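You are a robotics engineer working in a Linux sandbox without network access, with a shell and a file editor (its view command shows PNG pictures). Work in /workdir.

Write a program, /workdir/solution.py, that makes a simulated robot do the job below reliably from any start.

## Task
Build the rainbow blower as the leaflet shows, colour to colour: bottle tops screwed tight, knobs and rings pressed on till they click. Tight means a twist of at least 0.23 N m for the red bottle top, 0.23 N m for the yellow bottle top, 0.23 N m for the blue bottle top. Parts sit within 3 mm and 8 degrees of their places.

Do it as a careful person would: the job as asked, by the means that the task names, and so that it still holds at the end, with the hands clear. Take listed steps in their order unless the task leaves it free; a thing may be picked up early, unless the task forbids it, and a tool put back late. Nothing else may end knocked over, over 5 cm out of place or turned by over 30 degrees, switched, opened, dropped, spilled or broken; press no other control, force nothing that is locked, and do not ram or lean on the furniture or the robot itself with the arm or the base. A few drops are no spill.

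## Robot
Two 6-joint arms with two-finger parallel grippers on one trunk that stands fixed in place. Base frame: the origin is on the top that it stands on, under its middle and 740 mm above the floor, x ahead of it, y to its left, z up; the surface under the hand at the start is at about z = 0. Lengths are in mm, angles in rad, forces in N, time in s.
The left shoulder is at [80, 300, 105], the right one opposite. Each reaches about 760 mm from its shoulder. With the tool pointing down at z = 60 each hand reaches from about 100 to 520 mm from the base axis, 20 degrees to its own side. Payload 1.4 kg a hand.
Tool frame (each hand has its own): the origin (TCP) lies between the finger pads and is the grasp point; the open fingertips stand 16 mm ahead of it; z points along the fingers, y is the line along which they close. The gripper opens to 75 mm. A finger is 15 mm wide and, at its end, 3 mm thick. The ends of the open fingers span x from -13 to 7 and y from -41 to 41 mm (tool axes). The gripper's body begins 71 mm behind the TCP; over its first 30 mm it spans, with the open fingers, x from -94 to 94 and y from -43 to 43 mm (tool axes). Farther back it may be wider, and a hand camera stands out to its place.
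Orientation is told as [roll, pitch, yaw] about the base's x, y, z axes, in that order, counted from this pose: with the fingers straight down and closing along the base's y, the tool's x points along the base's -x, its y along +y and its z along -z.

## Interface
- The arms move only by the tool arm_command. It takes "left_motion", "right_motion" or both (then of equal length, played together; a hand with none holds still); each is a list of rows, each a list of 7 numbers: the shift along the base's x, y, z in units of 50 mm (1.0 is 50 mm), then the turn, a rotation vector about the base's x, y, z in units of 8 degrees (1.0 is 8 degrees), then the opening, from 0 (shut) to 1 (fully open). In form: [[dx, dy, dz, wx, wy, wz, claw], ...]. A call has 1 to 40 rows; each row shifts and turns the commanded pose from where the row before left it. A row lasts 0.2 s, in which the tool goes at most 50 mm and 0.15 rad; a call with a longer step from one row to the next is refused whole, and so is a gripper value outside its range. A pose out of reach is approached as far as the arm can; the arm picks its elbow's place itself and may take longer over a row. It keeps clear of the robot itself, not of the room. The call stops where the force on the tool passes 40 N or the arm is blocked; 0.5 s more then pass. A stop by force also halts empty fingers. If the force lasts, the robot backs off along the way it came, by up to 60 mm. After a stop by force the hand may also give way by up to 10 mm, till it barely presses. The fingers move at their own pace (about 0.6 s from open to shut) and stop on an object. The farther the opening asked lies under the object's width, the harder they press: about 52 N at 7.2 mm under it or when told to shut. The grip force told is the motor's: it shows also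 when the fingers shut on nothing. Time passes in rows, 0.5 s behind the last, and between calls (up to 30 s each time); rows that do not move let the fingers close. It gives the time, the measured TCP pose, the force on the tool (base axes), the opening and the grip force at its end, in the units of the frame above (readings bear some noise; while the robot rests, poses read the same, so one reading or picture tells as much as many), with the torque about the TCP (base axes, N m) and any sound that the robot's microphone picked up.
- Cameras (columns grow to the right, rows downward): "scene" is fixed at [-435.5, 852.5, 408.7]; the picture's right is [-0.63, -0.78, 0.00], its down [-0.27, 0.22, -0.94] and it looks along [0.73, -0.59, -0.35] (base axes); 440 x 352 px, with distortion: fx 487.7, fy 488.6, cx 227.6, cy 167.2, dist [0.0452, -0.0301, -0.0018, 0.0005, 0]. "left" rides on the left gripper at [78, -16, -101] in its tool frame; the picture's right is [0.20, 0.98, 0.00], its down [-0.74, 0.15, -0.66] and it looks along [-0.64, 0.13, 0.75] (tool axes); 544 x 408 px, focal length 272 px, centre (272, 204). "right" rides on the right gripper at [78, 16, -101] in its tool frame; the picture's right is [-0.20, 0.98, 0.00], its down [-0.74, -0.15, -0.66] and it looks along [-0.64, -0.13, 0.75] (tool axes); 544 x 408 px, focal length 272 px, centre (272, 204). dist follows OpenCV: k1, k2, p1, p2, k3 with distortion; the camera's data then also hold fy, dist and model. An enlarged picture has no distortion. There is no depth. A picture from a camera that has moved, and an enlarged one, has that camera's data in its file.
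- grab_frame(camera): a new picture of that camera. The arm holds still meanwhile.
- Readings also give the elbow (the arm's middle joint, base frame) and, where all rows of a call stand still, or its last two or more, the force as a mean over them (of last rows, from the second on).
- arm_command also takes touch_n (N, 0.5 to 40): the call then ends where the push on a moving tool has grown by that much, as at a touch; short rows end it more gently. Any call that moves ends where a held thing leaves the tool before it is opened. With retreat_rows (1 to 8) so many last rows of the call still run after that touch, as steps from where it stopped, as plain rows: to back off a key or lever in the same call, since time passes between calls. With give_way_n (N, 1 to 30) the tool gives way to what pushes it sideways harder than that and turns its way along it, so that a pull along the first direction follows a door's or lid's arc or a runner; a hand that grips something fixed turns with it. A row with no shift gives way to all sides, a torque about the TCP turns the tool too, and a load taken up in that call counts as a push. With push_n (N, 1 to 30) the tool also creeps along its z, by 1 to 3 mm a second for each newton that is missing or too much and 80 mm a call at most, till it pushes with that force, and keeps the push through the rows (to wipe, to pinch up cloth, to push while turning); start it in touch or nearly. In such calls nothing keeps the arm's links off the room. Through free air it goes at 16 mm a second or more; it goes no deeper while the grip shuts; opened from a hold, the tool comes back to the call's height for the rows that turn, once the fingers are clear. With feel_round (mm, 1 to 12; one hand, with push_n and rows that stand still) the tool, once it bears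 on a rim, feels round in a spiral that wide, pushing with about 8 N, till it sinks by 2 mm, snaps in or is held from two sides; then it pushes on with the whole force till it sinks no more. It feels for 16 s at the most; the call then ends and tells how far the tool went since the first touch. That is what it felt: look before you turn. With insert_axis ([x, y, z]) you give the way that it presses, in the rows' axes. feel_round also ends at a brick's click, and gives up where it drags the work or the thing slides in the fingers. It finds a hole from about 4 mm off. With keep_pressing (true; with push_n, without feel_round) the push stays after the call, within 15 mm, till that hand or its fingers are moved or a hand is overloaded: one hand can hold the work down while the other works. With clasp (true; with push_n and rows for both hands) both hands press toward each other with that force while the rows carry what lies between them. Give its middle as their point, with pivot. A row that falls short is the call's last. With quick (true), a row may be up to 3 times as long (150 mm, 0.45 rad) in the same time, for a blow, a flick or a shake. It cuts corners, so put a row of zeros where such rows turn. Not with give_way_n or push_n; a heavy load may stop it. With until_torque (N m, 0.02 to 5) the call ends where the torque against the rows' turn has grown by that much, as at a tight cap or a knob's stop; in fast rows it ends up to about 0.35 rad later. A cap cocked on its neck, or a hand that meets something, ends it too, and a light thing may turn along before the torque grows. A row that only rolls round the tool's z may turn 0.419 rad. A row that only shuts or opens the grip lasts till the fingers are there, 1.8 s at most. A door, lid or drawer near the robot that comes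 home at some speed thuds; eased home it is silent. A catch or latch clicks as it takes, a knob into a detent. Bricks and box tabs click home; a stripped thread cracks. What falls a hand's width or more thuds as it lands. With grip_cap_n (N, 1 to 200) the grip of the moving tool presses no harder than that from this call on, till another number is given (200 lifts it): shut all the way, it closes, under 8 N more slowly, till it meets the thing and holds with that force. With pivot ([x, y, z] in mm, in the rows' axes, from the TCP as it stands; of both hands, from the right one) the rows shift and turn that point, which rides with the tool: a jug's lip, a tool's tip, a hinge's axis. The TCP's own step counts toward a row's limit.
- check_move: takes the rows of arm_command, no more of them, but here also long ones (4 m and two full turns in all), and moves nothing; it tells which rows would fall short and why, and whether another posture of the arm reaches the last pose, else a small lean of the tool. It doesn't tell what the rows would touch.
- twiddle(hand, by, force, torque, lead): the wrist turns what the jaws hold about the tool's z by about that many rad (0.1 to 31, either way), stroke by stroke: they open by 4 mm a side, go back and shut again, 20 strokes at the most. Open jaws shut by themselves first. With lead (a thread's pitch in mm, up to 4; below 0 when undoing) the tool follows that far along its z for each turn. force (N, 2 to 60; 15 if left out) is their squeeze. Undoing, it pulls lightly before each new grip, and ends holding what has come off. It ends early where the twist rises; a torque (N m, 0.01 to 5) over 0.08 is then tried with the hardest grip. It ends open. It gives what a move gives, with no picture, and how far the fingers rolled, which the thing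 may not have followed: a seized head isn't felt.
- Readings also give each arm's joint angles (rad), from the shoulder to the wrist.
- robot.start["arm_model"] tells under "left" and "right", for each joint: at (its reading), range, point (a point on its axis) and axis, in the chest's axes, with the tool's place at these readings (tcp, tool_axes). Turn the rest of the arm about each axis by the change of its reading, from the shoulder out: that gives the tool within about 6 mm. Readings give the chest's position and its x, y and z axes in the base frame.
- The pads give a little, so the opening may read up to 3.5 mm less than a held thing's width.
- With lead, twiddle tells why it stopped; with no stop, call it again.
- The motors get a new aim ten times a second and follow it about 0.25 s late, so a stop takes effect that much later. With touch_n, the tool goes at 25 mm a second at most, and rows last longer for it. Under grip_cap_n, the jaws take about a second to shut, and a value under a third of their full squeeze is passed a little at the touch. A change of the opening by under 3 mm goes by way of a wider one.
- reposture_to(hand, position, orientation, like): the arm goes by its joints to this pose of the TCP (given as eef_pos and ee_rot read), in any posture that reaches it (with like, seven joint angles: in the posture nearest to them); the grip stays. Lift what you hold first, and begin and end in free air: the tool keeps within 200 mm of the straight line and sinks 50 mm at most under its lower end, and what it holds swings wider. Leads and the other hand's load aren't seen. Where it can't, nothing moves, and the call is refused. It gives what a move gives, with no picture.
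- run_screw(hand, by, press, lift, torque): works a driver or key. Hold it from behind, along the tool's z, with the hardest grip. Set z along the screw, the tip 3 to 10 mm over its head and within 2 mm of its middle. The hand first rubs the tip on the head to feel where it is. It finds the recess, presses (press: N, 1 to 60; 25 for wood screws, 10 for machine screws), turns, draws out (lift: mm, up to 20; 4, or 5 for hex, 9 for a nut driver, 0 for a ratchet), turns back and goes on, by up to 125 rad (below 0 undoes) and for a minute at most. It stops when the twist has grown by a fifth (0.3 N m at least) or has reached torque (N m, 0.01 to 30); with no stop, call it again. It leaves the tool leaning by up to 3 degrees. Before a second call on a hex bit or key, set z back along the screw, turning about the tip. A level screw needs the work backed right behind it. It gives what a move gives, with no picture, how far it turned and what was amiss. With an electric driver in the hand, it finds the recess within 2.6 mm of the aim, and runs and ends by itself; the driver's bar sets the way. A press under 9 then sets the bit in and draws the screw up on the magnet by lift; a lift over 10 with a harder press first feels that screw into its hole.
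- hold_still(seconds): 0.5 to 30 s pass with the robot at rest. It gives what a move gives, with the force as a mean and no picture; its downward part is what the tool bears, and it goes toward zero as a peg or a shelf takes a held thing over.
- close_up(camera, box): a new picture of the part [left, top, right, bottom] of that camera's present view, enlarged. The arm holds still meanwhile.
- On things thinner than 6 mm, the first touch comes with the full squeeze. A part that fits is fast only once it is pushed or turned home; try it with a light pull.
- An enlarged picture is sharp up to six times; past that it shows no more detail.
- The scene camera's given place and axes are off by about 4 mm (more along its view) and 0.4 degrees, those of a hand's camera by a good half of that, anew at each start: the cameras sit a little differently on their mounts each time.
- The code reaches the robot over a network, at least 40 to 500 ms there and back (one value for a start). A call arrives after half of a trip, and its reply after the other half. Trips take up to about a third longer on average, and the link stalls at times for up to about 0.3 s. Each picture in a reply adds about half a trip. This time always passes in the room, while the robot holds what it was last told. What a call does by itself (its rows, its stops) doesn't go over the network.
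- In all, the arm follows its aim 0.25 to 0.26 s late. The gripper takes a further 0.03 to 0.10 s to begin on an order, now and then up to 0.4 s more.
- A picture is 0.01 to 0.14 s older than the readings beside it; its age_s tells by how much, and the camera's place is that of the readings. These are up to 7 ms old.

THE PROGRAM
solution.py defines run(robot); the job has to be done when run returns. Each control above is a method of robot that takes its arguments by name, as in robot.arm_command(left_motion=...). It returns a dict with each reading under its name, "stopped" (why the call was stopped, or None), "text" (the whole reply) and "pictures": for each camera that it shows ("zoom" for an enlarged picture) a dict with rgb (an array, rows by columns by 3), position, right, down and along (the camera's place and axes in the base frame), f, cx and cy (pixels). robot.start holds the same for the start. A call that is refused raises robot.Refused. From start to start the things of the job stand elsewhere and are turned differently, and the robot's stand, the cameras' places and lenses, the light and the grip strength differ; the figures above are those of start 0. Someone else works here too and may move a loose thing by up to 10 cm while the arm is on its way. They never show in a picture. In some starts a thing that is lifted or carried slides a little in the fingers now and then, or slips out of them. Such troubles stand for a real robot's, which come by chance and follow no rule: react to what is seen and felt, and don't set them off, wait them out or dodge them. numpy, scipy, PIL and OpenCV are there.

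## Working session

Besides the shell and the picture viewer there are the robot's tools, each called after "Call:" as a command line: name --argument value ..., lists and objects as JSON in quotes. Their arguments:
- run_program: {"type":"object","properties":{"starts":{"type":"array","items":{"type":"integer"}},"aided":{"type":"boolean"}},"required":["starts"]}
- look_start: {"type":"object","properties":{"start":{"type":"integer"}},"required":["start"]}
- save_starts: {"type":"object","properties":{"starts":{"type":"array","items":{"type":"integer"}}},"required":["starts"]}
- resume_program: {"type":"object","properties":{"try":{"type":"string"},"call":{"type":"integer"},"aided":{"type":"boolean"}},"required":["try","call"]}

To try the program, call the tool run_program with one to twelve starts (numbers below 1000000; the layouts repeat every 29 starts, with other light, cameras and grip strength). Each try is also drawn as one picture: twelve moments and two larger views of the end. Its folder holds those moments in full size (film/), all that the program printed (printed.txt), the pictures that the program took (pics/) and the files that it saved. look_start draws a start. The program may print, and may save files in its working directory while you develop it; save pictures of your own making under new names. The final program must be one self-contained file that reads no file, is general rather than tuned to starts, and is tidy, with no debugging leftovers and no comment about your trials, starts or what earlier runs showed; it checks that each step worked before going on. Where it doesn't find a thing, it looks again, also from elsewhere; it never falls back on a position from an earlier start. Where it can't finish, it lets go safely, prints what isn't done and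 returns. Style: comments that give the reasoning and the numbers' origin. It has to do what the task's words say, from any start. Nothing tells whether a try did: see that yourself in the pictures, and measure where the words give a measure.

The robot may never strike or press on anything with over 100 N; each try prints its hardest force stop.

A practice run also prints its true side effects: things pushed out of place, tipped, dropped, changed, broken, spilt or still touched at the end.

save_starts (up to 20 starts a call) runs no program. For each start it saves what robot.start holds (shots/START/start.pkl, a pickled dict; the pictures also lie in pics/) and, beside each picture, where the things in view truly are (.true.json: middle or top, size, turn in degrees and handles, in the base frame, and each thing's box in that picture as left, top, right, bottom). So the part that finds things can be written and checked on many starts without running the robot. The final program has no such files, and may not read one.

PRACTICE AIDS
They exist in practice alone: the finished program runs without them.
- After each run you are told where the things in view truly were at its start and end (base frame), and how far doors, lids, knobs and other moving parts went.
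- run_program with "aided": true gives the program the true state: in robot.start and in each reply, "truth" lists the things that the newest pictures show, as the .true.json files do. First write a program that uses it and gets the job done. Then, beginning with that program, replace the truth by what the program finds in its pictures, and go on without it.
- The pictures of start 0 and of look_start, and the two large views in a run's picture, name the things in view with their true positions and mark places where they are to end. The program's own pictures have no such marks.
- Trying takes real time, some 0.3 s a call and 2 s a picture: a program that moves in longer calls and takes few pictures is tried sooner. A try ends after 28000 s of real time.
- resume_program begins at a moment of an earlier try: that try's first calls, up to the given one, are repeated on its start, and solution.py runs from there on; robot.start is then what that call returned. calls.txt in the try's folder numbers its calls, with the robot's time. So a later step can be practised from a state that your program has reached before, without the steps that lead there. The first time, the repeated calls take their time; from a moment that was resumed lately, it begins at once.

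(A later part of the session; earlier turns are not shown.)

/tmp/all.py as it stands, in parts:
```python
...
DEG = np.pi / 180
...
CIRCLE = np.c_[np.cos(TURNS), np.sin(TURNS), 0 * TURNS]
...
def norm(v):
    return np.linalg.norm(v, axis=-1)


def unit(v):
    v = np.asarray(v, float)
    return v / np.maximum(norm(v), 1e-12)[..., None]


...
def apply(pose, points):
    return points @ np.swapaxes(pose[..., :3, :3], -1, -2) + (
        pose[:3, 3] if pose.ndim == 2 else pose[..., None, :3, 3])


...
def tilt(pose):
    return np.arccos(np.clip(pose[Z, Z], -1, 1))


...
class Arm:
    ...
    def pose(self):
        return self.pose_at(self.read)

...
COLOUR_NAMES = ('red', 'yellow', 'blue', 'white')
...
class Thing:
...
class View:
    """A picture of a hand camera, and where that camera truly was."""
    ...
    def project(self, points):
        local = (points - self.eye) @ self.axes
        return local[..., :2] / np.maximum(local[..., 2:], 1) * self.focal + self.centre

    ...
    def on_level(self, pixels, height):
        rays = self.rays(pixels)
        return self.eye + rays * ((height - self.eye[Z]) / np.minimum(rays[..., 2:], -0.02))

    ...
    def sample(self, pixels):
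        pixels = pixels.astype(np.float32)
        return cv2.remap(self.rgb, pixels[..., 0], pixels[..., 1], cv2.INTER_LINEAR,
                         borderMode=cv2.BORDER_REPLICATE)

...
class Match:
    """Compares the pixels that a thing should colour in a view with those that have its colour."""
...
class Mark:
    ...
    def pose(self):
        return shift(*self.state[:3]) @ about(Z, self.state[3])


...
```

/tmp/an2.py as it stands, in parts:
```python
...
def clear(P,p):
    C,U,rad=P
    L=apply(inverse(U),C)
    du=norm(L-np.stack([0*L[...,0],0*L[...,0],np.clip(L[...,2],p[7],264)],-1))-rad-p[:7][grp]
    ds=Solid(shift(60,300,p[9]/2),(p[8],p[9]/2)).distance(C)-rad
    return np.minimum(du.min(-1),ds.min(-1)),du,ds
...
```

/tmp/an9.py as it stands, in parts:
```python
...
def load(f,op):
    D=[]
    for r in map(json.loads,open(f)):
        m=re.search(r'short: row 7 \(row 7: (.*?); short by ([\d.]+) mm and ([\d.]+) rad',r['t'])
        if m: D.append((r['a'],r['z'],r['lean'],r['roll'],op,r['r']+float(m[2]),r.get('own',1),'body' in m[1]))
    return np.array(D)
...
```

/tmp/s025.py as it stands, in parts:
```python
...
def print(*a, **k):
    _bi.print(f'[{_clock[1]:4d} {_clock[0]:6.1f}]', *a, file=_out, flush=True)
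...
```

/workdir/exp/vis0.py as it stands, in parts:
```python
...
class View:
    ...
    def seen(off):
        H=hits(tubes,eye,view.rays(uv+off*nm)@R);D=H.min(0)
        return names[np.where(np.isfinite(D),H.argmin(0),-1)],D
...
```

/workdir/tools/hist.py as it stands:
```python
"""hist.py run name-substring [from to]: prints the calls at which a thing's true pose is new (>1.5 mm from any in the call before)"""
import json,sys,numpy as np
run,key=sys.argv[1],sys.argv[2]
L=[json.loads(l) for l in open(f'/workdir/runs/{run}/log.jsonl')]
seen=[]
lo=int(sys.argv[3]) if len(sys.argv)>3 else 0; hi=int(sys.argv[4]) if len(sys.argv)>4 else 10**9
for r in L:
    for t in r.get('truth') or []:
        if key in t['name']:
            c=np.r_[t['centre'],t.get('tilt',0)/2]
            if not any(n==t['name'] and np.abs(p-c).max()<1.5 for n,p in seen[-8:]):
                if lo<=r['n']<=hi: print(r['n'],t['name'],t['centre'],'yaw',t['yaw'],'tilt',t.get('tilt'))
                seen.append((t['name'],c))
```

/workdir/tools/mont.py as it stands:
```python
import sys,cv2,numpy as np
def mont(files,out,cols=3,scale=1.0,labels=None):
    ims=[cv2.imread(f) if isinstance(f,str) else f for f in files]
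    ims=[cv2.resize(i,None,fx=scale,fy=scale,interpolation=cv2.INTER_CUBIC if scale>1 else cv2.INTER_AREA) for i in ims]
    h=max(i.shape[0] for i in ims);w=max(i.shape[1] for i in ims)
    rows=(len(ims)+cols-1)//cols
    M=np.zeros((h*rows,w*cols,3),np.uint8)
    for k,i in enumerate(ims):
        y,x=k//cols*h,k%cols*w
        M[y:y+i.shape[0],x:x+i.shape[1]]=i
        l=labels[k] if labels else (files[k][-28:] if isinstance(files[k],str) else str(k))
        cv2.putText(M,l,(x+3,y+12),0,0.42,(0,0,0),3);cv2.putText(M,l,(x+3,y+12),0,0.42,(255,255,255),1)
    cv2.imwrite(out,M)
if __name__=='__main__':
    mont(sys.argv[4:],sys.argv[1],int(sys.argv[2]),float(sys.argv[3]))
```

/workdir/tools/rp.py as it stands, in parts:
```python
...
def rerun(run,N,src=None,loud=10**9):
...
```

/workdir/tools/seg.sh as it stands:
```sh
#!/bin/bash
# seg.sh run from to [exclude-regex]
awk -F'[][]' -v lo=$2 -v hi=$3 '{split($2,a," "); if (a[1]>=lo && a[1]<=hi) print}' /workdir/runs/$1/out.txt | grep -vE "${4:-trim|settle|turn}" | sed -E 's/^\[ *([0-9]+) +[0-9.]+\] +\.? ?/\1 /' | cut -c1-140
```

```bash
cd /workdir; tools/seg.sh 025_start2 76 92 "trim|xxx"; echo; tools/seg.sh 025_start2 138 168 "trim|settle"; python3 tools/hist.py 025_start2 "blue tap" 130 200
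```

```text
79 sight red knob 0.63 32 [-0.09, 0.15, 1.1, -1.14, 0.31, -0.0]
79 sight red knob 0.65 31 [-0.76, 0.2, 3.99, -4.73, -8.76, 0.0]
79 sight red knob 0.68 30 [-0.54, 0.21, -0.9, 4.67, 10.38, 0.06]
79 sight red knob 0.16 9 [-3.48, -0.24, -2.48, -1.01, 0.08, -0.0]
79 sight red knob 0.12 7 [2.62, 0.16, 1.13, -1.08, -0.03, -0.0]
79 sight red knob 0.53 18 [1.3, -0.3, 0.13, -6.64, -10.57, -0.11]
79 sight red knob 0.06 3 [-4.3, 0.77, -2.25, 5.3, 10.72, 0.01]
79 sight red knob 0.12 8 [5.07, -0.49, 2.83, -5.95, -10.31, -0.05]
79 sight red knob 0.18 8 [-0.26, 0.14, 0.56, 5.88, 10.39, -0.06]
79 sight red knob 0.26 8 [1.73, -1.96, 0.53, -10.61, -21.56, 0.11]
79 sight red knob 0.47 17 [-2.59, 0.66, 0.39, 10.08, 20.89, 0.11]
79 sight red knob 0.0 0 [-5.97, 2.58, -4.93, 0.04, -0.0, 0.0]
79 sight red knob 0.0 0 [5.73, -2.38, 4.32, -0.01, -0.09, 0.0]
79 sight red knob 0.29 10 [1.67, -0.89, -0.24, -10.06, -20.83, 0.15]
79 sight red knob 0.11 6 [-7.11, 1.72, -3.22, 11.86, 21.08, -0.2]
79 sight red knob 0.17 8 [4.36, -2.41, 2.29, -10.99, -21.76, 0.06]
79 sight red knob 0.28 13 [-1.39, 0.51, 0.9, 11.54, 21.39, -0.11]
79 sight red knob 0.0 0 [-4.51, 3.32, -4.61, -5.61, -10.63, -0.01]
79 sight red knob 0.0 0 [-7.87, 3.61, -5.19, 5.46, 10.67, -0.0]
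79 sight red knob 0.0 0 [7.12, -4.02, 5.65, -5.52, -10.5, -0.0]
79 sight red knob 0.0 0 [3.82, -1.14, 3.67, 5.4, 10.69, 0.0]
79 sight red knob 0.0 0 [-3.36, 1.22, -3.47, -10.93, -21.48, 0.04]
79 sight red knob 0.0 0 [-10.63, 4.8, -5.52, 10.73, 21.3, 0.03]
79 sight red knob 0.0 0 [8.65, -4.45, 5.98, -11.0, -21.33, 0.02]
79 sight red knob 0.0 0 [2.48, -1.16, 5.0, 10.98, 21.33, -0.01]
79 box 0.98 378 [1.86, 0.63, -0.3, 0.06, -0.34, -0.04]
79 off [-0.5, 0.13, 29.69] 11.56
84 sight red knob 0.67 26 [0.57, -0.22, -0.32, -0.37, -0.4, -0.0]
84 sight red knob 0.74 25 [0.4, -0.2, 1.61, -3.57, -11.04, -0.1]
84 sight red knob 0.49 20 [-1.19, 0.06, -0.45, 3.84, 10.83, 0.19]
84 sight red knob 0.17 9 [-1.84, -0.74, -1.79, 0.69, -0.24, -0.01]
84 sight red knob 0.18 8 [1.91, 0.9, 3.26, -0.49, -0.09, 0.0]
84 sight red knob 0.14 8 [-0.24, -0.84, -1.56, -4.24, -11.36, -0.15]
84 sight red knob 0.05 3 [-3.32, 0.48, -2.71, 3.8, 11.45, 0.22]
84 sight red knob 0.1 5 [5.15, -0.12, 4.26, -4.5, -11.1, -0.18]
84 sight red knob 0.2 8 [-1.46, 0.22, 1.85, 5.1, 10.66, 0.05]
84 sight red knob 0.64 23 [1.6, -0.37, 1.53, -9.92, -22.83, -0.54]
84 sight red knob 0.32 21 [-3.54, -0.34, -0.63, 5.82, 22.65, 0.87]
84 sight red knob 0.0 0 [-4.9, 3.21, -6.05, -0.27, 0.08, 0.0]
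84 sight red knob 0.45 41 [4.95, 2.05, 5.33, -0.35, 0.51, 0.0]
84 sight red knob 0.64 23 [2.07, -0.52, 0.3, -9.12, -22.6, -0.41]
84 sight red knob 0.0 0 [-5.79, 2.03, -2.74, 8.58, 22.53, 0.32]
84 sight red knob 0.12 6 [6.48, -1.3, 5.67, -9.13, -22.08, -0.44]
84 sight red knob 0.25 11 [-1.91, 0.44, 0.7, 9.67, 22.27, 0.07]
84 sight red knob 0.04 3 [-2.74, -0.68, -4.55, -3.97, -11.03, -0.13]
84 sight red knob 0.0 0 [-6.23, 3.25, -5.84, 4.26, 11.27, 0.16]
84 sight red knob 0.33 33 [6.34, 0.52, 5.21, -5.19, -11.43, -0.22]
84 sight red knob 0.45 38 [4.36, 3.13, 5.88, 3.55, 8.02, 0.06]
84 sight red knob 0.21 11 [-0.36, -1.45, -3.17, -7.07, -22.37, -0.04]
84 sight red knob 0.0 0 [-7.13, 3.79, -5.0, 8.6, 22.67, 0.32]
84 sight red knob 0.3 30 [7.21, -0.15, 6.45, -8.26, -22.27, -0.27]
84 sight red knob 0.0 0 [1.24, -0.45, 5.5, 8.58, 22.42, 0.31]
84 box 0.99 356 [0.48, 0.02, 0.19, 0.08, -0.45, 0.05]
84 off [-1.0, 0.79, 34.18] 10.48
87 sight red knob 0.75 33 [-0.11, -0.03, -0.23, 0.58, 0.1, 0.0]
87 sight red knob 0.69 22 [-0.52, 0.1, 2.7, -2.71, -10.24, 0.27]
87 sight red knob 0.72 29 [-0.48, 0.09, -1.67, 3.81, 10.36, 0.1]
87 sight red knob 0.75 33 [-0.1, -0.07, -0.32, 0.56, 0.41, -0.0]
87 sight red knob 0.11 6 [2.83, 0.97, 2.63, -0.44, 0.1, -0.0]
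87 sight red knob 0.5 18 [1.16, -0.15, -0.26, -6.64, -10.63, -0.09]
87 sight red knob 0.76 31 [-0.45, -0.09, -1.93, 3.48, 11.1, 0.17]
87 sight red knob 0.12 6 [3.56, -0.79, 1.45, -6.31, -10.76, -0.05]
87 sight red knob 0.11 6 [1.1, 1.14, 3.06, 4.93, 10.48, 0.01]
87 sight red knob 0.31 10 [1.37, -2.09, 0.61, -11.3, -21.85, 0.04]
87 sight red knob 0.39 14 [-2.39, 0.73, -0.51, 11.31, 20.38, -0.21]
87 sight red knob 0.1 10 [-5.18, 0.15, -5.09, -0.46, -0.05, -0.0]
87 sight red knob 0.0 0 [6.09, -2.88, 5.2, -0.0, 0.06, -0.0]
87 sight red knob 0.25 9 [1.46, -0.62, -0.39, -10.55, -21.01, 0.1]
87 sight red knob 0.5 21 [-4.21, 0.31, 0.05, 11.0, 20.78, -0.12]
87 sight red knob 0.31 11 [3.26, -2.85, 1.68, -10.88, -22.05, 0.14]
87 sight red knob 0.24 9 [-1.61, 0.65, 0.74, 11.16, 21.59, -0.08]
87 sight red knob 0.0 0 [-5.0, 0.57, -4.36, -5.42, -10.69, 0.04]
87 sight red knob 0.0 0 [-8.65, 2.05, -4.57, 5.31, 10.65, -0.02]
87 sight red knob 0.0 0 [6.03, -4.14, 4.69, -5.47, -10.67, 0.03]
87 sight red knob 0.0 0 [3.5, -0.91, 3.75, 5.32, 10.78, -0.01]
87 sight red knob 0.0 0 [-2.69, 0.28, -3.27, -10.59, -21.27, 0.12]
87 sight red knob 0.0 0 [-9.0, 3.1, -4.76, 11.11, 21.32, -0.1]
87 sight red knob 0.0 0 [8.37, -4.98, 5.8, -10.64, -21.6, 0.14]
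87 sight red knob 0.0 0 [2.35, -2.13, 4.82, 10.82, 21.38, -0.04]
87 box 0.97 375 [-1.26, -1.5, -0.73, 0.12, -0.2, -0.38]
87 off [-0.91, -0.49, 29.9] 11.48
91 sight red knob 0.76 39 [-0.19, 0.12, 0.6, -1.14, -0.97, 0.0]
91 sight red knob 0.86 43 [0.09, 0.13, 1.86, -3.68, -10.61, -0.22]
91 box 1.0 362 [1.01, 1.28, 0.51, -0.01, -0.45, 0.24]
91 off [0.46, 0.46, 34.46] 10.18
91 TROUBLE red knob: the red knob does not go into its seat

138 sight blue knob 0.87 137 [1.57, 1.45, 0.11, -0.5, 0.16, 0.0]
145 gripped 22.9 [-0.29, 0.18, -1.08]
149 sight blue knob 0.75 50 [0.05, -0.05, 0.71, -0.53, -0.59, -0.0]
149 sight blue knob 0.69 48 [0.99, -0.37, 1.19, -3.25, -9.77, 0.19]
149 sight blue knob 0.44 30 [-2.59, 1.11, 2.08, 5.47, 8.19, -0.1]
149 sight blue knob 0.08 5 [-2.12, 0.9, -3.48, 0.3, -0.07, -0.0]
149 sight blue knob 0.14 10 [0.41, 0.6, 3.36, -1.18, -0.35, 0.0]
149 sight blue knob 0.67 47 [1.01, -0.38, 1.13, -3.13, -9.48, 0.2]
149 sight blue knob 0.0 0 [-3.95, 1.76, -3.1, 5.73, 10.61, -0.03]
149 sight blue knob 0.11 11 [3.22, 0.17, 2.29, -6.32, -10.57, -0.04]
149 sight blue knob 0.32 21 [-3.02, 1.15, 3.83, 6.62, 9.12, -0.19]
149 sight blue knob 0.49 33 [1.53, -1.69, 2.16, -9.49, -20.37, 0.28]
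149 sight blue knob 0.2 14 [-3.46, 1.64, 0.34, 11.16, 20.3, -0.13]
149 sight blue knob 0.04 3 [-3.69, 1.24, -5.6, 0.0, 0.13, 0.0]
149 sight blue knob 0.0 0 [3.26, -2.52, 4.67, 0.01, -0.07, -0.0]
149 sight blue knob 0.23 15 [2.81, -0.98, -0.47, -12.28, -21.38, -0.13]
149 sight blue knob 0.0 0 [-5.55, 2.51, -2.62, 11.26, 21.32, -0.04]
149 sight blue knob 0.11 11 [6.82, 1.06, 3.67, -11.66, -20.86, -0.07]
149 sight blue knob 0.35 23 [-3.46, 1.37, 3.33, 10.65, 18.44, -0.22]
149 sight blue knob 0.07 6 [-0.42, -0.01, -5.01, -5.31, -10.46, 0.04]
149 sight blue knob 0.06 5 [-5.82, 2.42, -6.13, 5.55, 10.91, -0.0]
149 sight blue knob 0.0 0 [5.74, -3.84, 5.49, -5.57, -10.74, 0.03]
149 sight blue knob 0.05 3 [1.56, -0.68, 5.24, 5.6, 10.76, -0.01]
149 sight blue knob 0.23 14 [3.18, -1.81, -4.13, -12.06, -21.73, -0.06]
149 sight blue knob 0.06 4 [-7.78, 3.71, -5.53, 12.22, 21.09, -0.25]
149 sight blue knob 0.0 0 [7.31, -5.3, 5.73, -11.12, -21.53, 0.09]
149 sight blue knob 0.1 7 [0.39, 0.98, 6.96, 11.85, 21.51, -0.14]
149 box 0.99 295 [0.86, -3.32, 0.58, -0.16, -0.43, 0.06]
149 off [-3.0, 0.28, 33.82] 0.18
152 sight blue knob 0.74 34 [-0.05, -0.31, -0.07, -1.59, -0.07, -0.02]
152 sight blue knob 0.82 46 [1.16, -0.05, 0.76, -2.13, -11.8, 0.42]
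152 box 0.99 300 [0.31, -1.47, -0.07, -0.19, -0.31, -0.27]
152 off [-1.54, 0.95, 19.8] 12.04
156 sight blue knob 0.68 21 [0.44, 0.19, -0.71, 1.24, -0.28, 0.0]
156 sight blue knob 0.64 18 [0.67, 0.12, 0.82, -1.72, -11.64, 0.83]
156 sight blue knob 0.71 24 [-1.65, 0.23, 0.17, 3.47, 12.22, -0.75]
156 sight blue knob 0.67 18 [-0.03, 0.18, 0.04, 0.99, 0.18, 0.0]
156 sight blue knob 0.0 0 [2.8, 1.18, 2.81, -0.04, 0.08, 0.0]
156 sight blue knob 0.28 11 [-0.3, -0.1, -1.54, -3.37, -11.39, 0.65]
156 sight blue knob 0.11 5 [-4.68, 0.56, -2.54, 3.04, 11.66, -0.73]
156 sight blue knob 0.14 6 [2.3, -2.54, 0.47, -2.62, -12.18, 0.75]
156 sight blue knob 0.62 20 [-2.26, 0.2, 1.61, 2.55, 11.09, -0.7]
156 sight blue knob 0.56 19 [2.26, -0.56, -1.07, -5.08, -24.32, 1.61]
156 sight blue knob 0.53 18 [-3.74, 0.36, 1.03, 3.91, 22.93, -1.08]
156 sight blue knob 0.1 7 [-3.34, 0.15, -4.74, -0.27, 0.43, 0.01]
156 sight blue knob 0.0 0 [5.94, -1.14, 5.04, -0.0, -0.01, -0.0]
156 sight blue knob 0.59 26 [1.98, -1.01, -1.17, -5.32, -25.79, 1.63]
156 sight blue knob 0.11 5 [-5.61, 0.76, -1.53, 5.65, 23.36, -1.4]
156 sight blue knob 0.0 0 [6.28, -1.16, 2.2, -5.87, -23.5, 1.41]
156 sight blue knob 0.57 20 [-3.54, 0.3, 2.44, 5.15, 24.04, -1.27]
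156 sight blue knob 0.04 3 [-3.62, 1.47, -4.82, -2.66, -11.55, 0.73]
156 sight blue knob 0.0 0 [-7.14, 1.6, -4.84, 2.59, 11.77, -0.68]
156 sight blue knob 0.0 0 [8.06, -1.67, 5.09, -2.88, -11.63, 0.71]
156 sight blue knob 0.0 0 [3.64, -0.39, 5.2, 2.85, 11.61, -0.71]
156 sight blue knob 0.05 4 [-1.49, 0.92, -4.41, -5.86, -23.14, 1.4]
156 sight blue knob 0.02 2 [-8.62, 1.6, -4.44, 5.29, 23.51, -1.32]
156 sight blue knob 0.0 0 [10.07, -2.19, 5.54, -5.76, -23.25, 1.42]
156 sight blue knob 0.0 0 [2.18, -0.15, 6.39, 5.75, 23.26, -1.42]
156 box 0.99 356 [-0.8, 1.82, -0.49, -0.19, -0.17, 0.34]
156 off [0.92, -2.31, 31.27] 12.78
160 sight blue knob 0.72 39 [-0.06, 0.06, 0.11, -0.2, -0.7, -0.0]
160 sight blue knob 0.69 37 [1.82, -0.25, -0.1, -3.26, -11.49, 0.87]
160 sight blue knob 0.47 27 [-1.81, 0.35, 0.0, 1.63, 10.55, -0.61]
160 sight blue knob 0.09 5 [-2.28, 0.38, -2.98, -0.28, 0.06, 0.0]
160 sight blue knob 0.09 7 [3.65, 2.2, 2.98, -0.2, -0.13, -0.0]
160 sight blue knob 0.66 37 [1.84, -0.2, -0.17, -2.96, -11.08, 0.88]
160 sight blue knob 0.45 26 [-1.86, 0.36, 0.0, 1.69, 10.8, -0.61]
160 sight blue knob 0.3 30 [4.78, 2.48, 3.65, -4.36, -11.26, 0.76]
160 sight blue knob 0.05 3 [0.19, 1.11, 3.43, 3.75, 11.09, -0.78]
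160 sight blue knob 0.64 30 [0.91, 0.04, 2.38, -5.99, -21.79, 1.94]
160 sight blue knob 0.23 13 [-4.04, 0.73, 1.54, 8.71, 21.13, -1.83]
160 sight blue knob 0.08 6 [-2.9, 0.58, -6.82, 0.02, 0.28, 0.0]
160 sight blue knob 0.38 38 [4.03, 3.89, 3.54, 0.36, 0.7, 0.0]
160 sight blue knob 0.52 25 [2.44, -0.28, 0.64, -6.65, -22.12, 1.81]
160 sight blue knob 0.25 15 [-3.9, 1.05, -1.02, 9.5, 21.55, -1.97]
160 sight blue knob 0.33 34 [6.43, 1.73, 4.26, -8.18, -21.72, 1.51]
160 sight blue knob 0.0 0 [-1.85, 1.3, 3.74, 7.96, 22.52, -1.58]
160 sight blue knob 0.1 8 [-0.88, -0.09, -5.73, -3.78, -11.05, 0.81]
160 sight blue knob 0.06 4 [-4.68, 1.18, -5.71, 4.02, 11.61, -0.78]
160 sight blue knob 0.03 2 [5.91, -2.29, 5.14, -4.01, -11.42, 0.8]
160 sight blue knob 0.36 35 [2.92, 4.8, 4.48, 3.04, 8.74, -0.8]
160 sight blue knob 0.19 12 [1.32, -0.86, -4.14, -7.7, -22.96, 1.68]
160 sight blue knob 0.03 2 [-7.79, 2.46, -4.65, 8.13, 22.71, -1.6]
160 sight blue knob 0.03 2 [7.33, -2.9, 4.87, -8.05, -22.91, 1.61]
160 sight blue knob 0.25 16 [0.68, 0.63, 6.78, 9.06, 22.57, -1.8]
160 box 1.0 319 [0.65, -1.2, 0.15, -0.24, -0.37, -0.24]
160 off [-1.61, 0.72, 32.32] 0.45
163 sight blue knob 0.79 38 [0.99, -0.15, -0.83, 0.5, -0.84, 0.01]
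163 sight blue knob 0.81 43 [1.97, -0.26, -0.14, -2.18, -11.59, 1.09]
163 box 0.99 320 [-0.12, -0.4, 0.19, -0.27, -0.27, -0.07]
163 off [-0.49, 1.95, 21.12] 12.09
167 sight blue knob 0.71 24 [0.35, 0.01, -0.64, 0.27, -0.15, -0.0]
167 sight blue knob 0.76 26 [-0.14, 0.1, 2.02, -2.15, -10.09, 1.25]
167 sight blue knob 0.72 26 [-1.3, 0.05, -0.21, 1.93, 11.26, -1.14]
167 sight blue knob 0.74 25 [0.17, -0.02, -0.54, 0.51, 0.36, 0.0]
167 sight blue knob 0.75 27 [0.18, 0.04, -0.21, 0.56, -0.55, 0.0]
167 sight blue knob 0.24 12 [-1.35, -0.22, -2.61, -2.41, -12.2, 1.27]
167 sight blue knob 0.11 5 [-4.71, 0.38, -2.11, 2.54, 11.64, -1.19]
167 sight blue knob 0.05 2 [3.23, -0.46, 0.77, -2.92, -11.97, 1.21]
167 sight blue knob 0.54 21 [-1.73, 0.07, 0.84, 1.87, 11.03, -1.14]
167 sight blue knob 0.74 32 [1.75, -0.47, 0.02, -4.93, -26.39, 2.69]
167 sight blue knob 0.52 17 [-3.93, 0.26, 2.08, 6.34, 22.78, -2.58]
167 sight blue knob 0.07 6 [-5.24, 0.88, -4.68, -0.13, 0.29, 0.0]
167 sight blue knob 0.0 0 [5.88, -0.98, 5.03, 0.0, -0.01, -0.0]
167 sight blue knob 0.74 34 [1.88, -0.48, -0.19, -5.22, -26.67, 2.68]
167 sight blue knob 0.09 4 [-5.86, 0.65, -1.78, 5.29, 23.37, -2.35]
167 sight blue knob 0.0 0 [5.49, -2.31, 1.69, -5.47, -23.7, 2.49]
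167 sight blue knob 0.68 27 [-3.46, 0.15, 2.17, 2.79, 24.47, -1.82]
167 sight blue knob 0.11 6 [-2.26, 0.82, -4.33, -2.18, -11.63, 1.28]
167 sight blue knob 0.03 2 [-7.77, 1.37, -4.82, 2.74, 11.66, -1.21]
167 sight blue knob 0.0 0 [8.08, -1.48, 5.15, -2.82, -11.6, 1.21]
167 sight blue knob 0.0 0 [4.01, -0.4, 5.52, 2.82, 11.6, -1.21]
167 sight blue knob 0.45 18 [1.68, -0.76, -2.4, -5.3, -22.96, 2.49]
167 sight blue knob 0.03 2 [-9.36, 1.72, -4.25, 5.32, 23.36, -2.36]
167 sight blue knob 0.0 0 [9.98, -2.18, 5.59, -5.64, -23.2, 2.43]
167 sight blue knob 0.0 0 [2.08, 0.16, 6.34, 5.64, 23.2, -2.43]
167 box 0.99 355 [-0.4, 1.52, -0.48, -0.23, -0.18, 0.29]
167 off [0.07, -0.55, 33.49] 10.37
167 TROUBLE blue knob: the blue knob does not go into its seat
146 blue tap knob [496.0, 41.0, 37.0] yaw -178.0 tilt 0
147 blue tap knob [274.0, 203.0, 75.0] yaw -175.0 tilt 1
150 blue tap knob [273.0, 202.0, 60.0] yaw -175.0 tilt 1
153 blue tap knob [273.0, 202.0, 70.0] yaw -175.0 tilt 1
154 blue tap knob [273.0, 200.0, 71.0] yaw -162.0 tilt 12
158 blue tap knob [275.0, 202.0, 73.0] yaw -167.0 tilt 3
161 blue tap knob [274.0, 201.0, 62.0] yaw -167.0 tilt 4
164 blue tap knob [274.0, 201.0, 70.0] yaw -167.0 tilt 4
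170 blue tap knob [273.0, 201.0, 99.0] yaw -162.0 tilt 13
171 blue tap knob [242.0, 95.0, 33.0] yaw -133.0 tilt 22
174 blue tap knob [239.0, 96.0, 16.0] yaw -135.0 tilt 10
175 blue tap knob [239.0, 96.0, 12.0] yaw -135.0 tilt 9
178 blue tap knob [237.0, 94.0, 10.0] yaw -133.0 tilt 0
192 blue tap knob [236.0, 93.0, 33.0] yaw -133.0 tilt 0
193 blue tap knob [275.0, 201.0, 78.0] yaw -123.0 tilt 1
196 blue tap knob [270.0, 200.0, 58.0] yaw -123.0 tilt 2
197 blue tap knob [272.0, 199.0, 68.0] yaw -123.0 tilt 2
198 blue tap knob [272.0, 199.0, 63.0] yaw -123.0 tilt 2
```

```bash
cd /workdir; python3 tools/mont.py view/a.png 4 0.7 runs/025_start2/p0079.png runs/025_start2/p0084.png runs/025_start2/p0087.png runs/025_start2/p0091.png runs/025_start2/p0149.png runs/025_start2/p0152.png runs/025_start2/p0156.png runs/025_start2/p0163.png; for r in runs/023_start* runs/021_start*; do echo -n "$r: "; grep -E " off " $r/out.txt | awk '{if ($NF>5) printf "%s(%s) ", $2, $NF}'; echo; done
```

```text
runs/023_start10: 60(9.46) 
runs/023_start14: 114(10.92) 
runs/023_start15: 
runs/023_start16: 135(23.09) 139(24.59) 
runs/023_start17: 
runs/023_start18: 725(11.16) 
runs/023_start20: 
runs/023_start21: 
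runs/023_start5: 
runs/023_start6: 
runs/023_start8: 
runs/023_start9: 
runs/021_start10: 644(6.49) 
runs/021_start14: 140(11.08) 
runs/021_start16: 
runs/021_start2: 
runs/021_start21: 
runs/021_start3: 
runs/021_start4: 
runs/021_start5: 
runs/021_start6: 168(7.23) 
runs/021_start7: 
runs/021_start8: 
runs/021_start9: 
```

View /workdir/view/a.png

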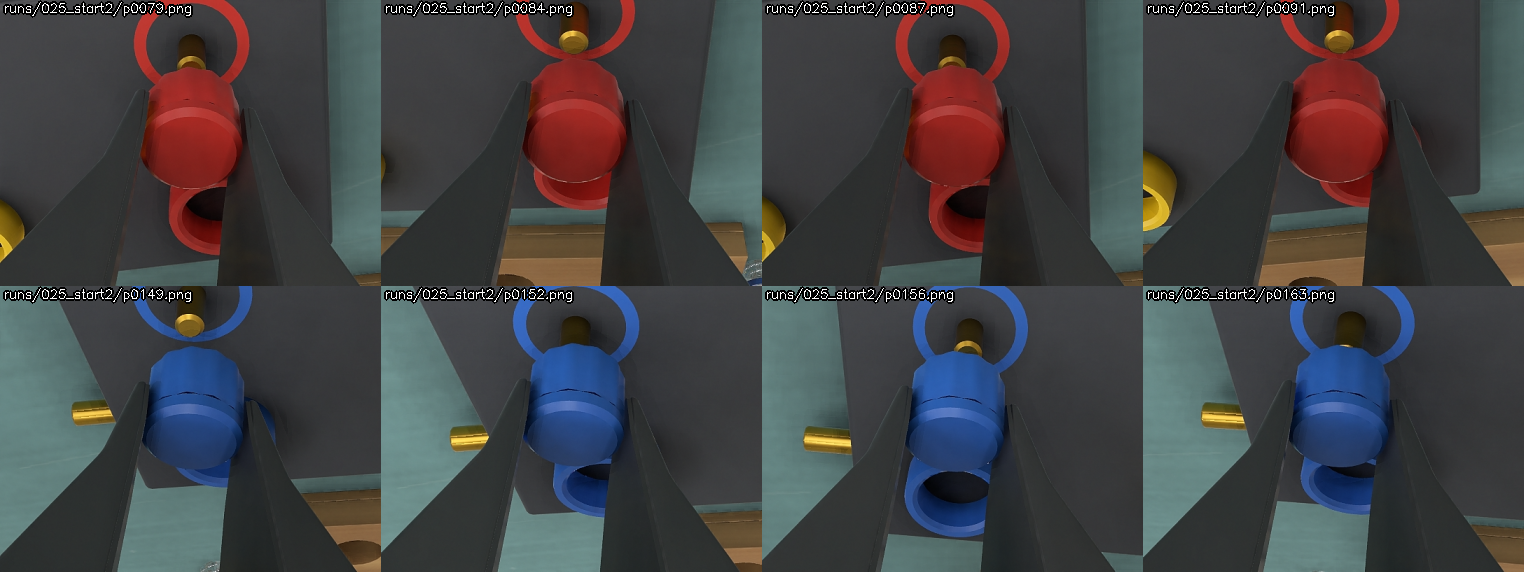

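```bash
cd /workdir; cat > /tmp/marg.py <<'E'
import glob,re,collections
rows=[]
for f in sorted(glob.glob('runs/02[1-5]_start*/out.txt')):
    by=collections.OrderedDict()
    for l in open(f):
        m=re.match(r'\[ *(\d+) +[\d.]+\] +\. sight (.*?) ([\d.]+) (\d+) (\[.*\])',l)
        if m: by.setdefault((int(m[1]),m[2]),[]).append((float(m[3]),int(m[4]),eval(m[5])))
    for (n,name),v in by.items():
        if len(v)>3 or (len(v)>1 and abs(v[1][2][3])+abs(v[1][2][4])>6):
            ok=[x for x in v if x[1]>14]
            b=max(ok,key=lambda x:x[0]) if ok else v[0]
            if b is not v[0] and max(map(abs,b[2][3:5]))>4 or v[0][0]<0.6: rows.append((f[5:-8],n,name,v[0][:2],b))
for r in rows: print(*r)
E
python3 /tmp/marg.py; python3 tools/hist.py 023_start16 tap 120 145
```

```text
021_start10 237 check valve (0.14, 20) (0.84, 103, [0.79, -0.84, 5.79, 1.79, -0.11, 0.04])
021_start10 644 yellow terry pad (0.51, 42) (0.99, 87, [-0.3, -0.16, -5.42, -5.25, 2.89, 0.08])
021_start14 140 blue knob (0.59, 23) (0.67, 18, [0.63, 0.64, 2.89, 0.77, -10.81, 0.11])
021_start16 625 red terry pad (0.23, 17) (0.99, 72, [3.68, 4.62, 2.4, 1.15, -1.08, -0.01])
021_start21 98 blue knob (0.51, 35) (0.97, 63, [3.17, 1.67, 0.1, 4.28, -10.74, 0.14])
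021_start6 168 red knob (0.28, 20) (0.71, 49, [-2.89, 1.09, -0.33, 4.34, 13.84, -0.17])
021_start6 327 red knob (0.22, 17) (0.71, 48, [-2.61, 0.15, 2.44, 6.99, 26.77, -0.48])
021_start6 332 red knob (0.79, 64) (0.8, 66, [-0.61, 4.29, -1.29, 7.33, 2.38, 0.08])
023_start10 60 yellow knob (0.67, 56) (0.69, 60, [0.39, 0.61, 0.22, 7.62, -6.56, -0.17])
023_start14 114 red knob (0.75, 44) (0.8, 56, [-0.32, -0.04, 2.05, 5.58, -9.35, -0.06])
023_start15 339 red bottle top (0.38, 48) (0.84, 54, [-4.78, 17.3, 4.49, 13.86, 3.85, 0.13])
023_start16 135 blue knob (0.75, 30) (0.82, 31, [-3.47, -1.06, 1.42, -6.2, 22.16, 0.47])
023_start16 139 blue knob (0.51, 33) (0.82, 68, [2.3, -0.24, 1.58, -3.51, -25.13, -0.89])
023_start18 725 blue clamp ring (0.12, 12) (0.77, 58, [-1.73, 3.36, 1.07, 10.3, 5.41, -0.01])
023_start21 97 blue knob (0.74, 50) (0.91, 61, [2.34, 1.03, 0.1, 3.45, -7.09, 0.07])
023_start5 250 check valve (0.2, 26) (0.86, 107, [0.54, 0.08, 5.18, 0.45, -0.07, -0.0])
025_start0 77 red knob (0.53, 81) (0.53, 81, [3.07, -0.43, -0.45, -4.26, 1.52, 2.13])
025_start12 195 check valve (0.15, 19) (0.77, 86, [0.37, 0.04, 7.34, 0.33, 0.47, -0.01])
025_start2 79 red knob (0.63, 32) (0.68, 30, [-0.54, 0.21, -0.9, 4.67, 10.38, 0.06])
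025_start2 84 red knob (0.67, 26) (0.74, 25, [0.4, -0.2, 1.61, -3.57, -11.04, -0.1])
025_start2 87 red knob (0.75, 33) (0.76, 31, [-0.45, -0.09, -1.93, 3.48, 11.1, 0.17])
025_start2 91 red knob (0.76, 39) (0.86, 43, [0.09, 0.13, 1.86, -3.68, -10.61, -0.22])
025_start2 152 blue knob (0.74, 34) (0.82, 46, [1.16, -0.05, 0.76, -2.13, -11.8, 0.42])
025_start2 156 blue knob (0.68, 21) (0.71, 24, [-1.65, 0.23, 0.17, 3.47, 12.22, -0.75])
025_start2 163 blue knob (0.79, 38) (0.81, 43, [1.97, -0.26, -0.14, -2.18, -11.59, 1.09])
025_start2 167 blue knob (0.71, 24) (0.76, 26, [-0.14, 0.1, 2.02, -2.15, -10.09, 1.25])
025_start2 173 blue knob (0.77, 65) (0.81, 67, [-0.51, -0.31, -2.37, -4.61, 13.32, -1.3])
025_start3 71 blue knob (0.19, 31) (0.26, 42, [1.78, -3.51, -3.18, 3.85, 5.86, -1.17])
025_start3 116 blue knob (0.76, 38) (0.84, 47, [0.85, -0.25, 0.9, -0.19, -11.67, -0.32])
025_start4 81 red knob (0.41, 66) (0.41, 66, [-0.06, 1.77, -3.6, -4.25, 7.25, 3.29])
025_start4 106 red knob (0.56, 85) (0.56, 85, [0.96, -1.96, 0.41, 8.56, 0.83, -1.8])
025_start4 175 red knob (0.36, 57) (0.36, 57, [0.11, 2.42, -5.01, -3.28, 5.51, 1.77])
025_start4 200 red knob (0.53, 82) (0.53, 82, [1.32, -1.9, 0.58, 7.82, 0.77, -1.24])
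025_start4 209 red knob (0.37, 59) (0.44, 71, [3.75, 2.93, -4.93, -5.85, 9.0, -0.42])
129 blue tap knob [248.0, -463.0, 34.0] yaw -39.0 tilt 0
130 blue tap knob [245.0, -261.0, 75.0] yaw 90.0 tilt 0
133 blue tap knob [244.0, -261.0, 63.0] yaw 91.0 tilt 1
136 blue tap knob [243.0, -261.0, 71.0] yaw 91.0 tilt 0
137 blue tap knob [247.0, -260.0, 75.0] yaw 69.0 tilt 23
140 blue tap knob [248.0, -260.0, 71.0] yaw 80.0 tilt 2
141 yellow tap knob [242.0, -166.0, 42.0] yaw -19.0 tilt 0
143 blue tap knob [247.0, -261.0, 61.0] yaw 80.0 tilt 3
144 red tap knob [238.0, -71.0, 42.0] yaw -176.0 tilt 0
```

```bash
cd /workdir; cat > /tmp/grab.py <<'E'
import sys,time
exec(open('tools/rp.py').read())
RUN,NN=sys.argv[1],int(sys.argv[2])
text=open(f'runs/{RUN[:3]}_solution.py').read().split('# ---- development only')[0]
text+='''
_sa=spot_anyhow
CASES=[]
def spot_anyhow(view,part,patch,others,levels):
    r=_sa(view,part,patch,others,levels)
    CASES.append(dict(n=view.n,view={k:v for k,v in view.__dict__.items() if k not in('arm','sightings')},part=(part.kind,part.colour),patch=patch,others=[(o.kind,o.colour,o.pose) for o in others],levels=levels,old=r))
    return r
'''
open(f'/tmp/g_{RUN}.py','w').write(text)
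B=rerun(RUN,NN,src=f'/tmp/g_{RUN}.py')
for c in CASES:
    T=[t for r in B.R.L[max(0,c['n']-4):c['n']] for t in r.get('truth') or []]
    c['truth']=T;c['run']=RUN
pickle.dump(CASES,open(f'/tmp/cases_{RUN}.pkl','wb'));print(RUN,len(CASES))
E
(for a in "025_start0 84" "025_start1 87" "025_start3 300" "025_start7 284"; do timeout 280 python3 /tmp/grab.py $a 2>&1 | tail -1; done) > /tmp/g1.txt & (for a in "025_start4 215" "025_start2 68" "025_start11 78" "025_start12 120"; do timeout 280 python3 /tmp/grab.py $a 2>&1 | tail -1; done) > /tmp/g2.txt; wait; cat /tmp/g1.txt /tmp/g2.txt
```

```text
025_start0 3
025_start1 3
025_start3 5
025_start7 7
025_start4 9
025_start2 1
025_start11 1
025_start12 1
```

```bash
cd /workdir; cat > /tmp/kn.py <<'E'
exec(open('tools/lib.py').read())
def cases():
    for f in sorted(glob.glob('/tmp/cases_*.pkl')):
        for c in pickle.load(open(f,'rb')):
            v=View.__new__(View);v.__dict__.update(c['view']);c['v']=v
            c['p']=Thing(*c['part'],np.eye(4));c['o']=[Thing(*o) for o in c['others']]
            key={'knob':'tap','valve':'valve','bottle':'bottle','pad':'terry','ring':'clamp'}[c['p'].kind]
            mid=v.on_level(c['patch'].mean(0),15.)
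            T=[t for t in c['truth'] if key in t['name'] and (key=='valve' or COLOUR_NAMES[c['p'].colour] in t['name'])]
            c['t']=min(T,key=lambda t:norm(np.array(t['centre'])-mid)) if T else None
            yield c
def face(view,knob):
    foot=(view.eye-knob.middle)@knob.pose[:3,Z]<0
    rings=np.array([CIRCLE*r for r in (2,7,9.5)])+[0,0,19*(not foot)]
    px=view.project(apply(knob.pose,rings.reshape(-1,3))).reshape(3,-1,2)
    light=np.log(view.sample(px).max(-1)+6)
    level=np.median(light[1:])
    return foot,abs(unit(view.eye-knob.middle)@knob.pose[:3,Z]),level-light[0].mean(),abs(light[1:]-level).mean()
if __name__=='__main__':
  _l=likelihood;seen=[]
  def likelihood(view,part,level):
    seen.append((part,level));return _l(view,part,level)
  def note(*a):pass
  for c in cases():
    if c['p'].kind!='knob' or c['t'] is None or c['old'][0]<1: continue
    seen.clear();spot_anyhow(c['v'],c['p'],c['patch'],c['o'],c['levels'])
    print(c['run'],c['n'],'true',c['t']['tilt'],c['t']['centre'])
    done=[]
    for p,l in seen:
        if any(norm(p.pose[:3,Z]-d)<0.12 for d in done): continue
        done.append(p.pose[:3,Z])
        print('     ',round(tilt(p.pose)/DEG),round(p.lowest-l),np.round(face(c['v'],p),2),round(Match(c['v'],p,c['o']).score,2))
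E
timeout 500 python3 /tmp/kn.py 2>&1 | head -120
```

```text
025_start0 69 true 180 [175.0, 38.0, 10.0]
      59 2 [ 0.    0.9  -0.23  0.09] 0.76
      173 6 [1.   0.9  0.23 0.13] 0.78
      66 -2 [ 0.    0.84 -0.21  0.1 ] 0.76
      28 1 [ 0.    1.   -0.26  0.08] 0.64
      81 -3 [ 0.    0.32 -0.11  0.13] 0.7
      2 5 [0.   0.83 0.23 0.13] 0.78
      72 0 [ 0.    0.77 -0.16  0.1 ] 0.76
      173 2 [1.   0.78 0.16 0.13] 0.77
      88 3 [ 0.    0.49 -0.04  0.16] 0.71
025_start0 73 true 180 [175.0, 38.0, 10.0]
      177 3 [1.   0.76 1.14 0.02] 0.98
      3 3 [0.   0.68 1.09 0.02] 0.97
      86 1 [0.   0.74 0.01 0.22] 0.95
      97 0 [ 1.    0.77 -0.    0.23] 0.98
      82 0 [ 0.    0.78 -0.04  0.24] 0.95
025_start0 83 true 180 [175.0, 38.0, 10.0]
      177 4 [1.   0.83 1.05 0.02] 0.98
      4 3 [0.   0.76 0.97 0.02] 0.97
      111 0 [ 1.    0.85 -0.13  0.34] 0.99
      76 0 [ 0.    0.76 -0.04  0.3 ] 0.95
025_start1 76 true 0 [267.0, -26.0, 42.0]
      176 1 [ 1.    0.72 -0.    0.01] 0.96
      1 3 [0.   0.68 0.   0.02] 0.95
      93 0 [ 0.    0.69 -0.13  0.19] 0.96
      89 0 [ 1.    0.73 -0.15  0.2 ] 0.96
      100 0 [1.   0.85 0.01 0.21] 0.96
      25 7 [ 0.    0.92 -0.01  0.13] 0.93
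025_start1 86 true 0 [267.0, -26.0, 42.0]
      175 1 [ 1.    0.75 -0.    0.03] 0.97
      91 0 [ 0.    0.7  -0.09  0.27] 0.97
      1 2 [ 0.    0.69 -0.    0.02] 0.96
      92 0 [ 1.    0.73 -0.09  0.29] 0.97
      105 0 [1.   0.87 0.09 0.28] 0.96
      25 8 [ 0.    0.94 -0.03  0.15] 0.96
      73 1 [0.   0.88 0.15 0.28] 0.96
025_start11 77 true 0 [149.0, -50.0, 10.0]
      1 1 [0.   0.83 0.02 0.02] 0.98
      172 4 [1.   0.9  0.01 0.02] 0.97
      115 -5 [ 1.    0.85 -0.13  0.14] 0.96
      99 -4 [ 1.    0.67 -0.09  0.16] 0.95
      64 -3 [ 0.    0.85 -0.12  0.13] 0.93
      80 -5 [ 0.    0.68 -0.09  0.14] 0.93
      171 -3 [1.   0.74 0.01 0.02] 0.96
025_start12 75 true 19 [301.0, -88.0, 51.0]
      19 8 [ 0.    0.83 -0.02  0.03] 0.93
      89 8 [ 0.    0.74 -0.08  0.13] 0.89
      79 7 [ 0.    0.84 -0.12  0.13] 0.89
      99 6 [ 1.    0.82 -0.08  0.13] 0.91
      111 12 [ 1.    0.92 -0.18  0.13] 0.91
      89 8 [ 0.    0.68 -0.07  0.13] 0.9
      93 7 [ 1.    0.72 -0.07  0.12] 0.91
      8 11 [ 0.    0.62 -0.01  0.02] 0.55
025_start2 67 true 0 [306.0, 300.0, 42.0]
      174 10 [ 1.    0.98 -0.    0.05] 0.97
      152 12 [ 1.    0.99 -0.    0.21] 0.96
      1 1 [0.   0.94 0.   0.  ] 0.97
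      32 4 [ 0.    0.97 -0.    0.2 ] 0.94
      123 -13 [ 1.    0.78 -0.26  0.39] 0.92
      167 -2 [1.   0.86 0.   0.  ] 0.91
      52 -17 [ 0.    0.83 -0.2   0.29] 0.81
      146 -12 [1.   0.62 0.   0.08] 0.91
025_start3 68 true 90 [282.0, -507.0, 12.0]
      57 0 [0.   0.33 0.01 0.19] 0.96
      83 1 [ 1.    0.3  -0.01  0.14] 0.92
      96 1 [ 0.    0.31 -0.03  0.11] 0.92
      28 -5 [ 0.    0.98 -0.1   0.18] 0.86
      122 5 [ 1.    0.3  -0.05  0.19] 0.97
      64 -1 [ 0.    0.73 -0.13  0.15] 0.88
      37 -4 [ 0.    0.63 -0.02  0.19] 0.89
      29 -2 [ 0.    0.89 -0.05  0.2 ] 0.88
      142 4 [ 1.    0.97 -0.11  0.17] 0.89
      11 -3 [ 0.    0.95 -0.1   0.15] 0.86
025_start3 77 true 90 [282.0, -507.0, 12.0]
      30 0 [ 0.    0.61 -0.08  0.05] 0.95
      93 1 [ 1.    0.65 -0.01  0.06] 0.97
      88 2 [ 0.    0.62 -0.01  0.06] 0.98
      151 2 [ 1.    0.58 -0.07  0.05] 0.97
      20 0 [ 0.    0.64 -0.07  0.06] 0.95
025_start4 77 true 180 [194.0, -12.0, 10.0]
      98 1 [ 1.    0.78 -0.06  0.14] 0.99
      177 3 [1.   0.76 0.74 0.02] 0.98
      86 1 [ 0.    0.73 -0.06  0.13] 0.96
      3 3 [0.   0.7  0.71 0.02] 0.97
      78 2 [ 0.    0.82 -0.08  0.15] 0.95
      9 4 [0.   0.82 0.83 0.04] 0.97
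025_start4 89 true 180 [194.0, -12.0, 10.0]
      5 2 [0.   0.74 1.   0.02] 0.98
      173 5 [1.   0.86 1.18 0.04] 0.98
      80 0 [0.   0.74 0.   0.25] 0.96
      111 0 [ 1.    0.85 -0.06  0.3 ] 0.98
      67 4 [ 0.    0.87 -0.15  0.29] 0.95
025_start4 99 true 180 [194.0, -12.0, 10.0]
      87 -5 [1.   0.42 0.03 0.09] 0.67
      92 4 [ 0.    0.5  -0.04  0.1 ] 0.62
      94 -6 [0.   0.4  0.03 0.09] 0.66
      28 3 [0.   0.77 0.33 0.15] 0.7
      150 4 [1.   0.46 0.02 0.05] 0.63
      144 -3 [ 1.    0.44 -0.13  0.16] 0.64
      18 -6 [0.   0.92 0.04 0.1 ] 0.63
      92 -3 [ 1.    0.43 -0.01  0.09] 0.67
      65 -3 [ 0.    0.9  -0.12  0.11] 0.61
      56 -5 [ 0.    0.34 -0.19  0.13] 0.66
      2 11 [0.   0.76 0.37 0.15] 0.62
025_start4 102 true 180 [194.0, -12.0, 10.0]
      178 4 [1.   0.77 1.22 0.03] 0.99
      100 1 [ 1.    0.79 -0.04  0.24] 0.98
      4 4 [0.   0.7  1.17 0.02] 0.98
      84 2 [ 0.    0.74 -0.04  0.23] 0.96
      75 3 [ 0.    0.83 -0.07  0.26] 0.95
025_start4 116 true 180 [194.0, -12.0, 10.0]
      3 3 [0.   0.71 0.71 0.02] 0.97
      101 1 [ 1.    0.8  -0.08  0.14] 0.99
      177 3 [1.   0.78 0.77 0.03] 0.99
      84 1 [ 0.    0.74 -0.08  0.13] 0.96
      76 2 [ 0.    0.83 -0.09  0.15] 0.95
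025_start4 182 true 180 [194.0, -12.0, 10.0]
      173 5 [1.   0.86 1.18 0.03] 0.98
      5 2 [0.   0.74 0.99 0.02] 0.98
      112 2 [ 1.    0.86 -0.08  0.3 ] 0.98
```

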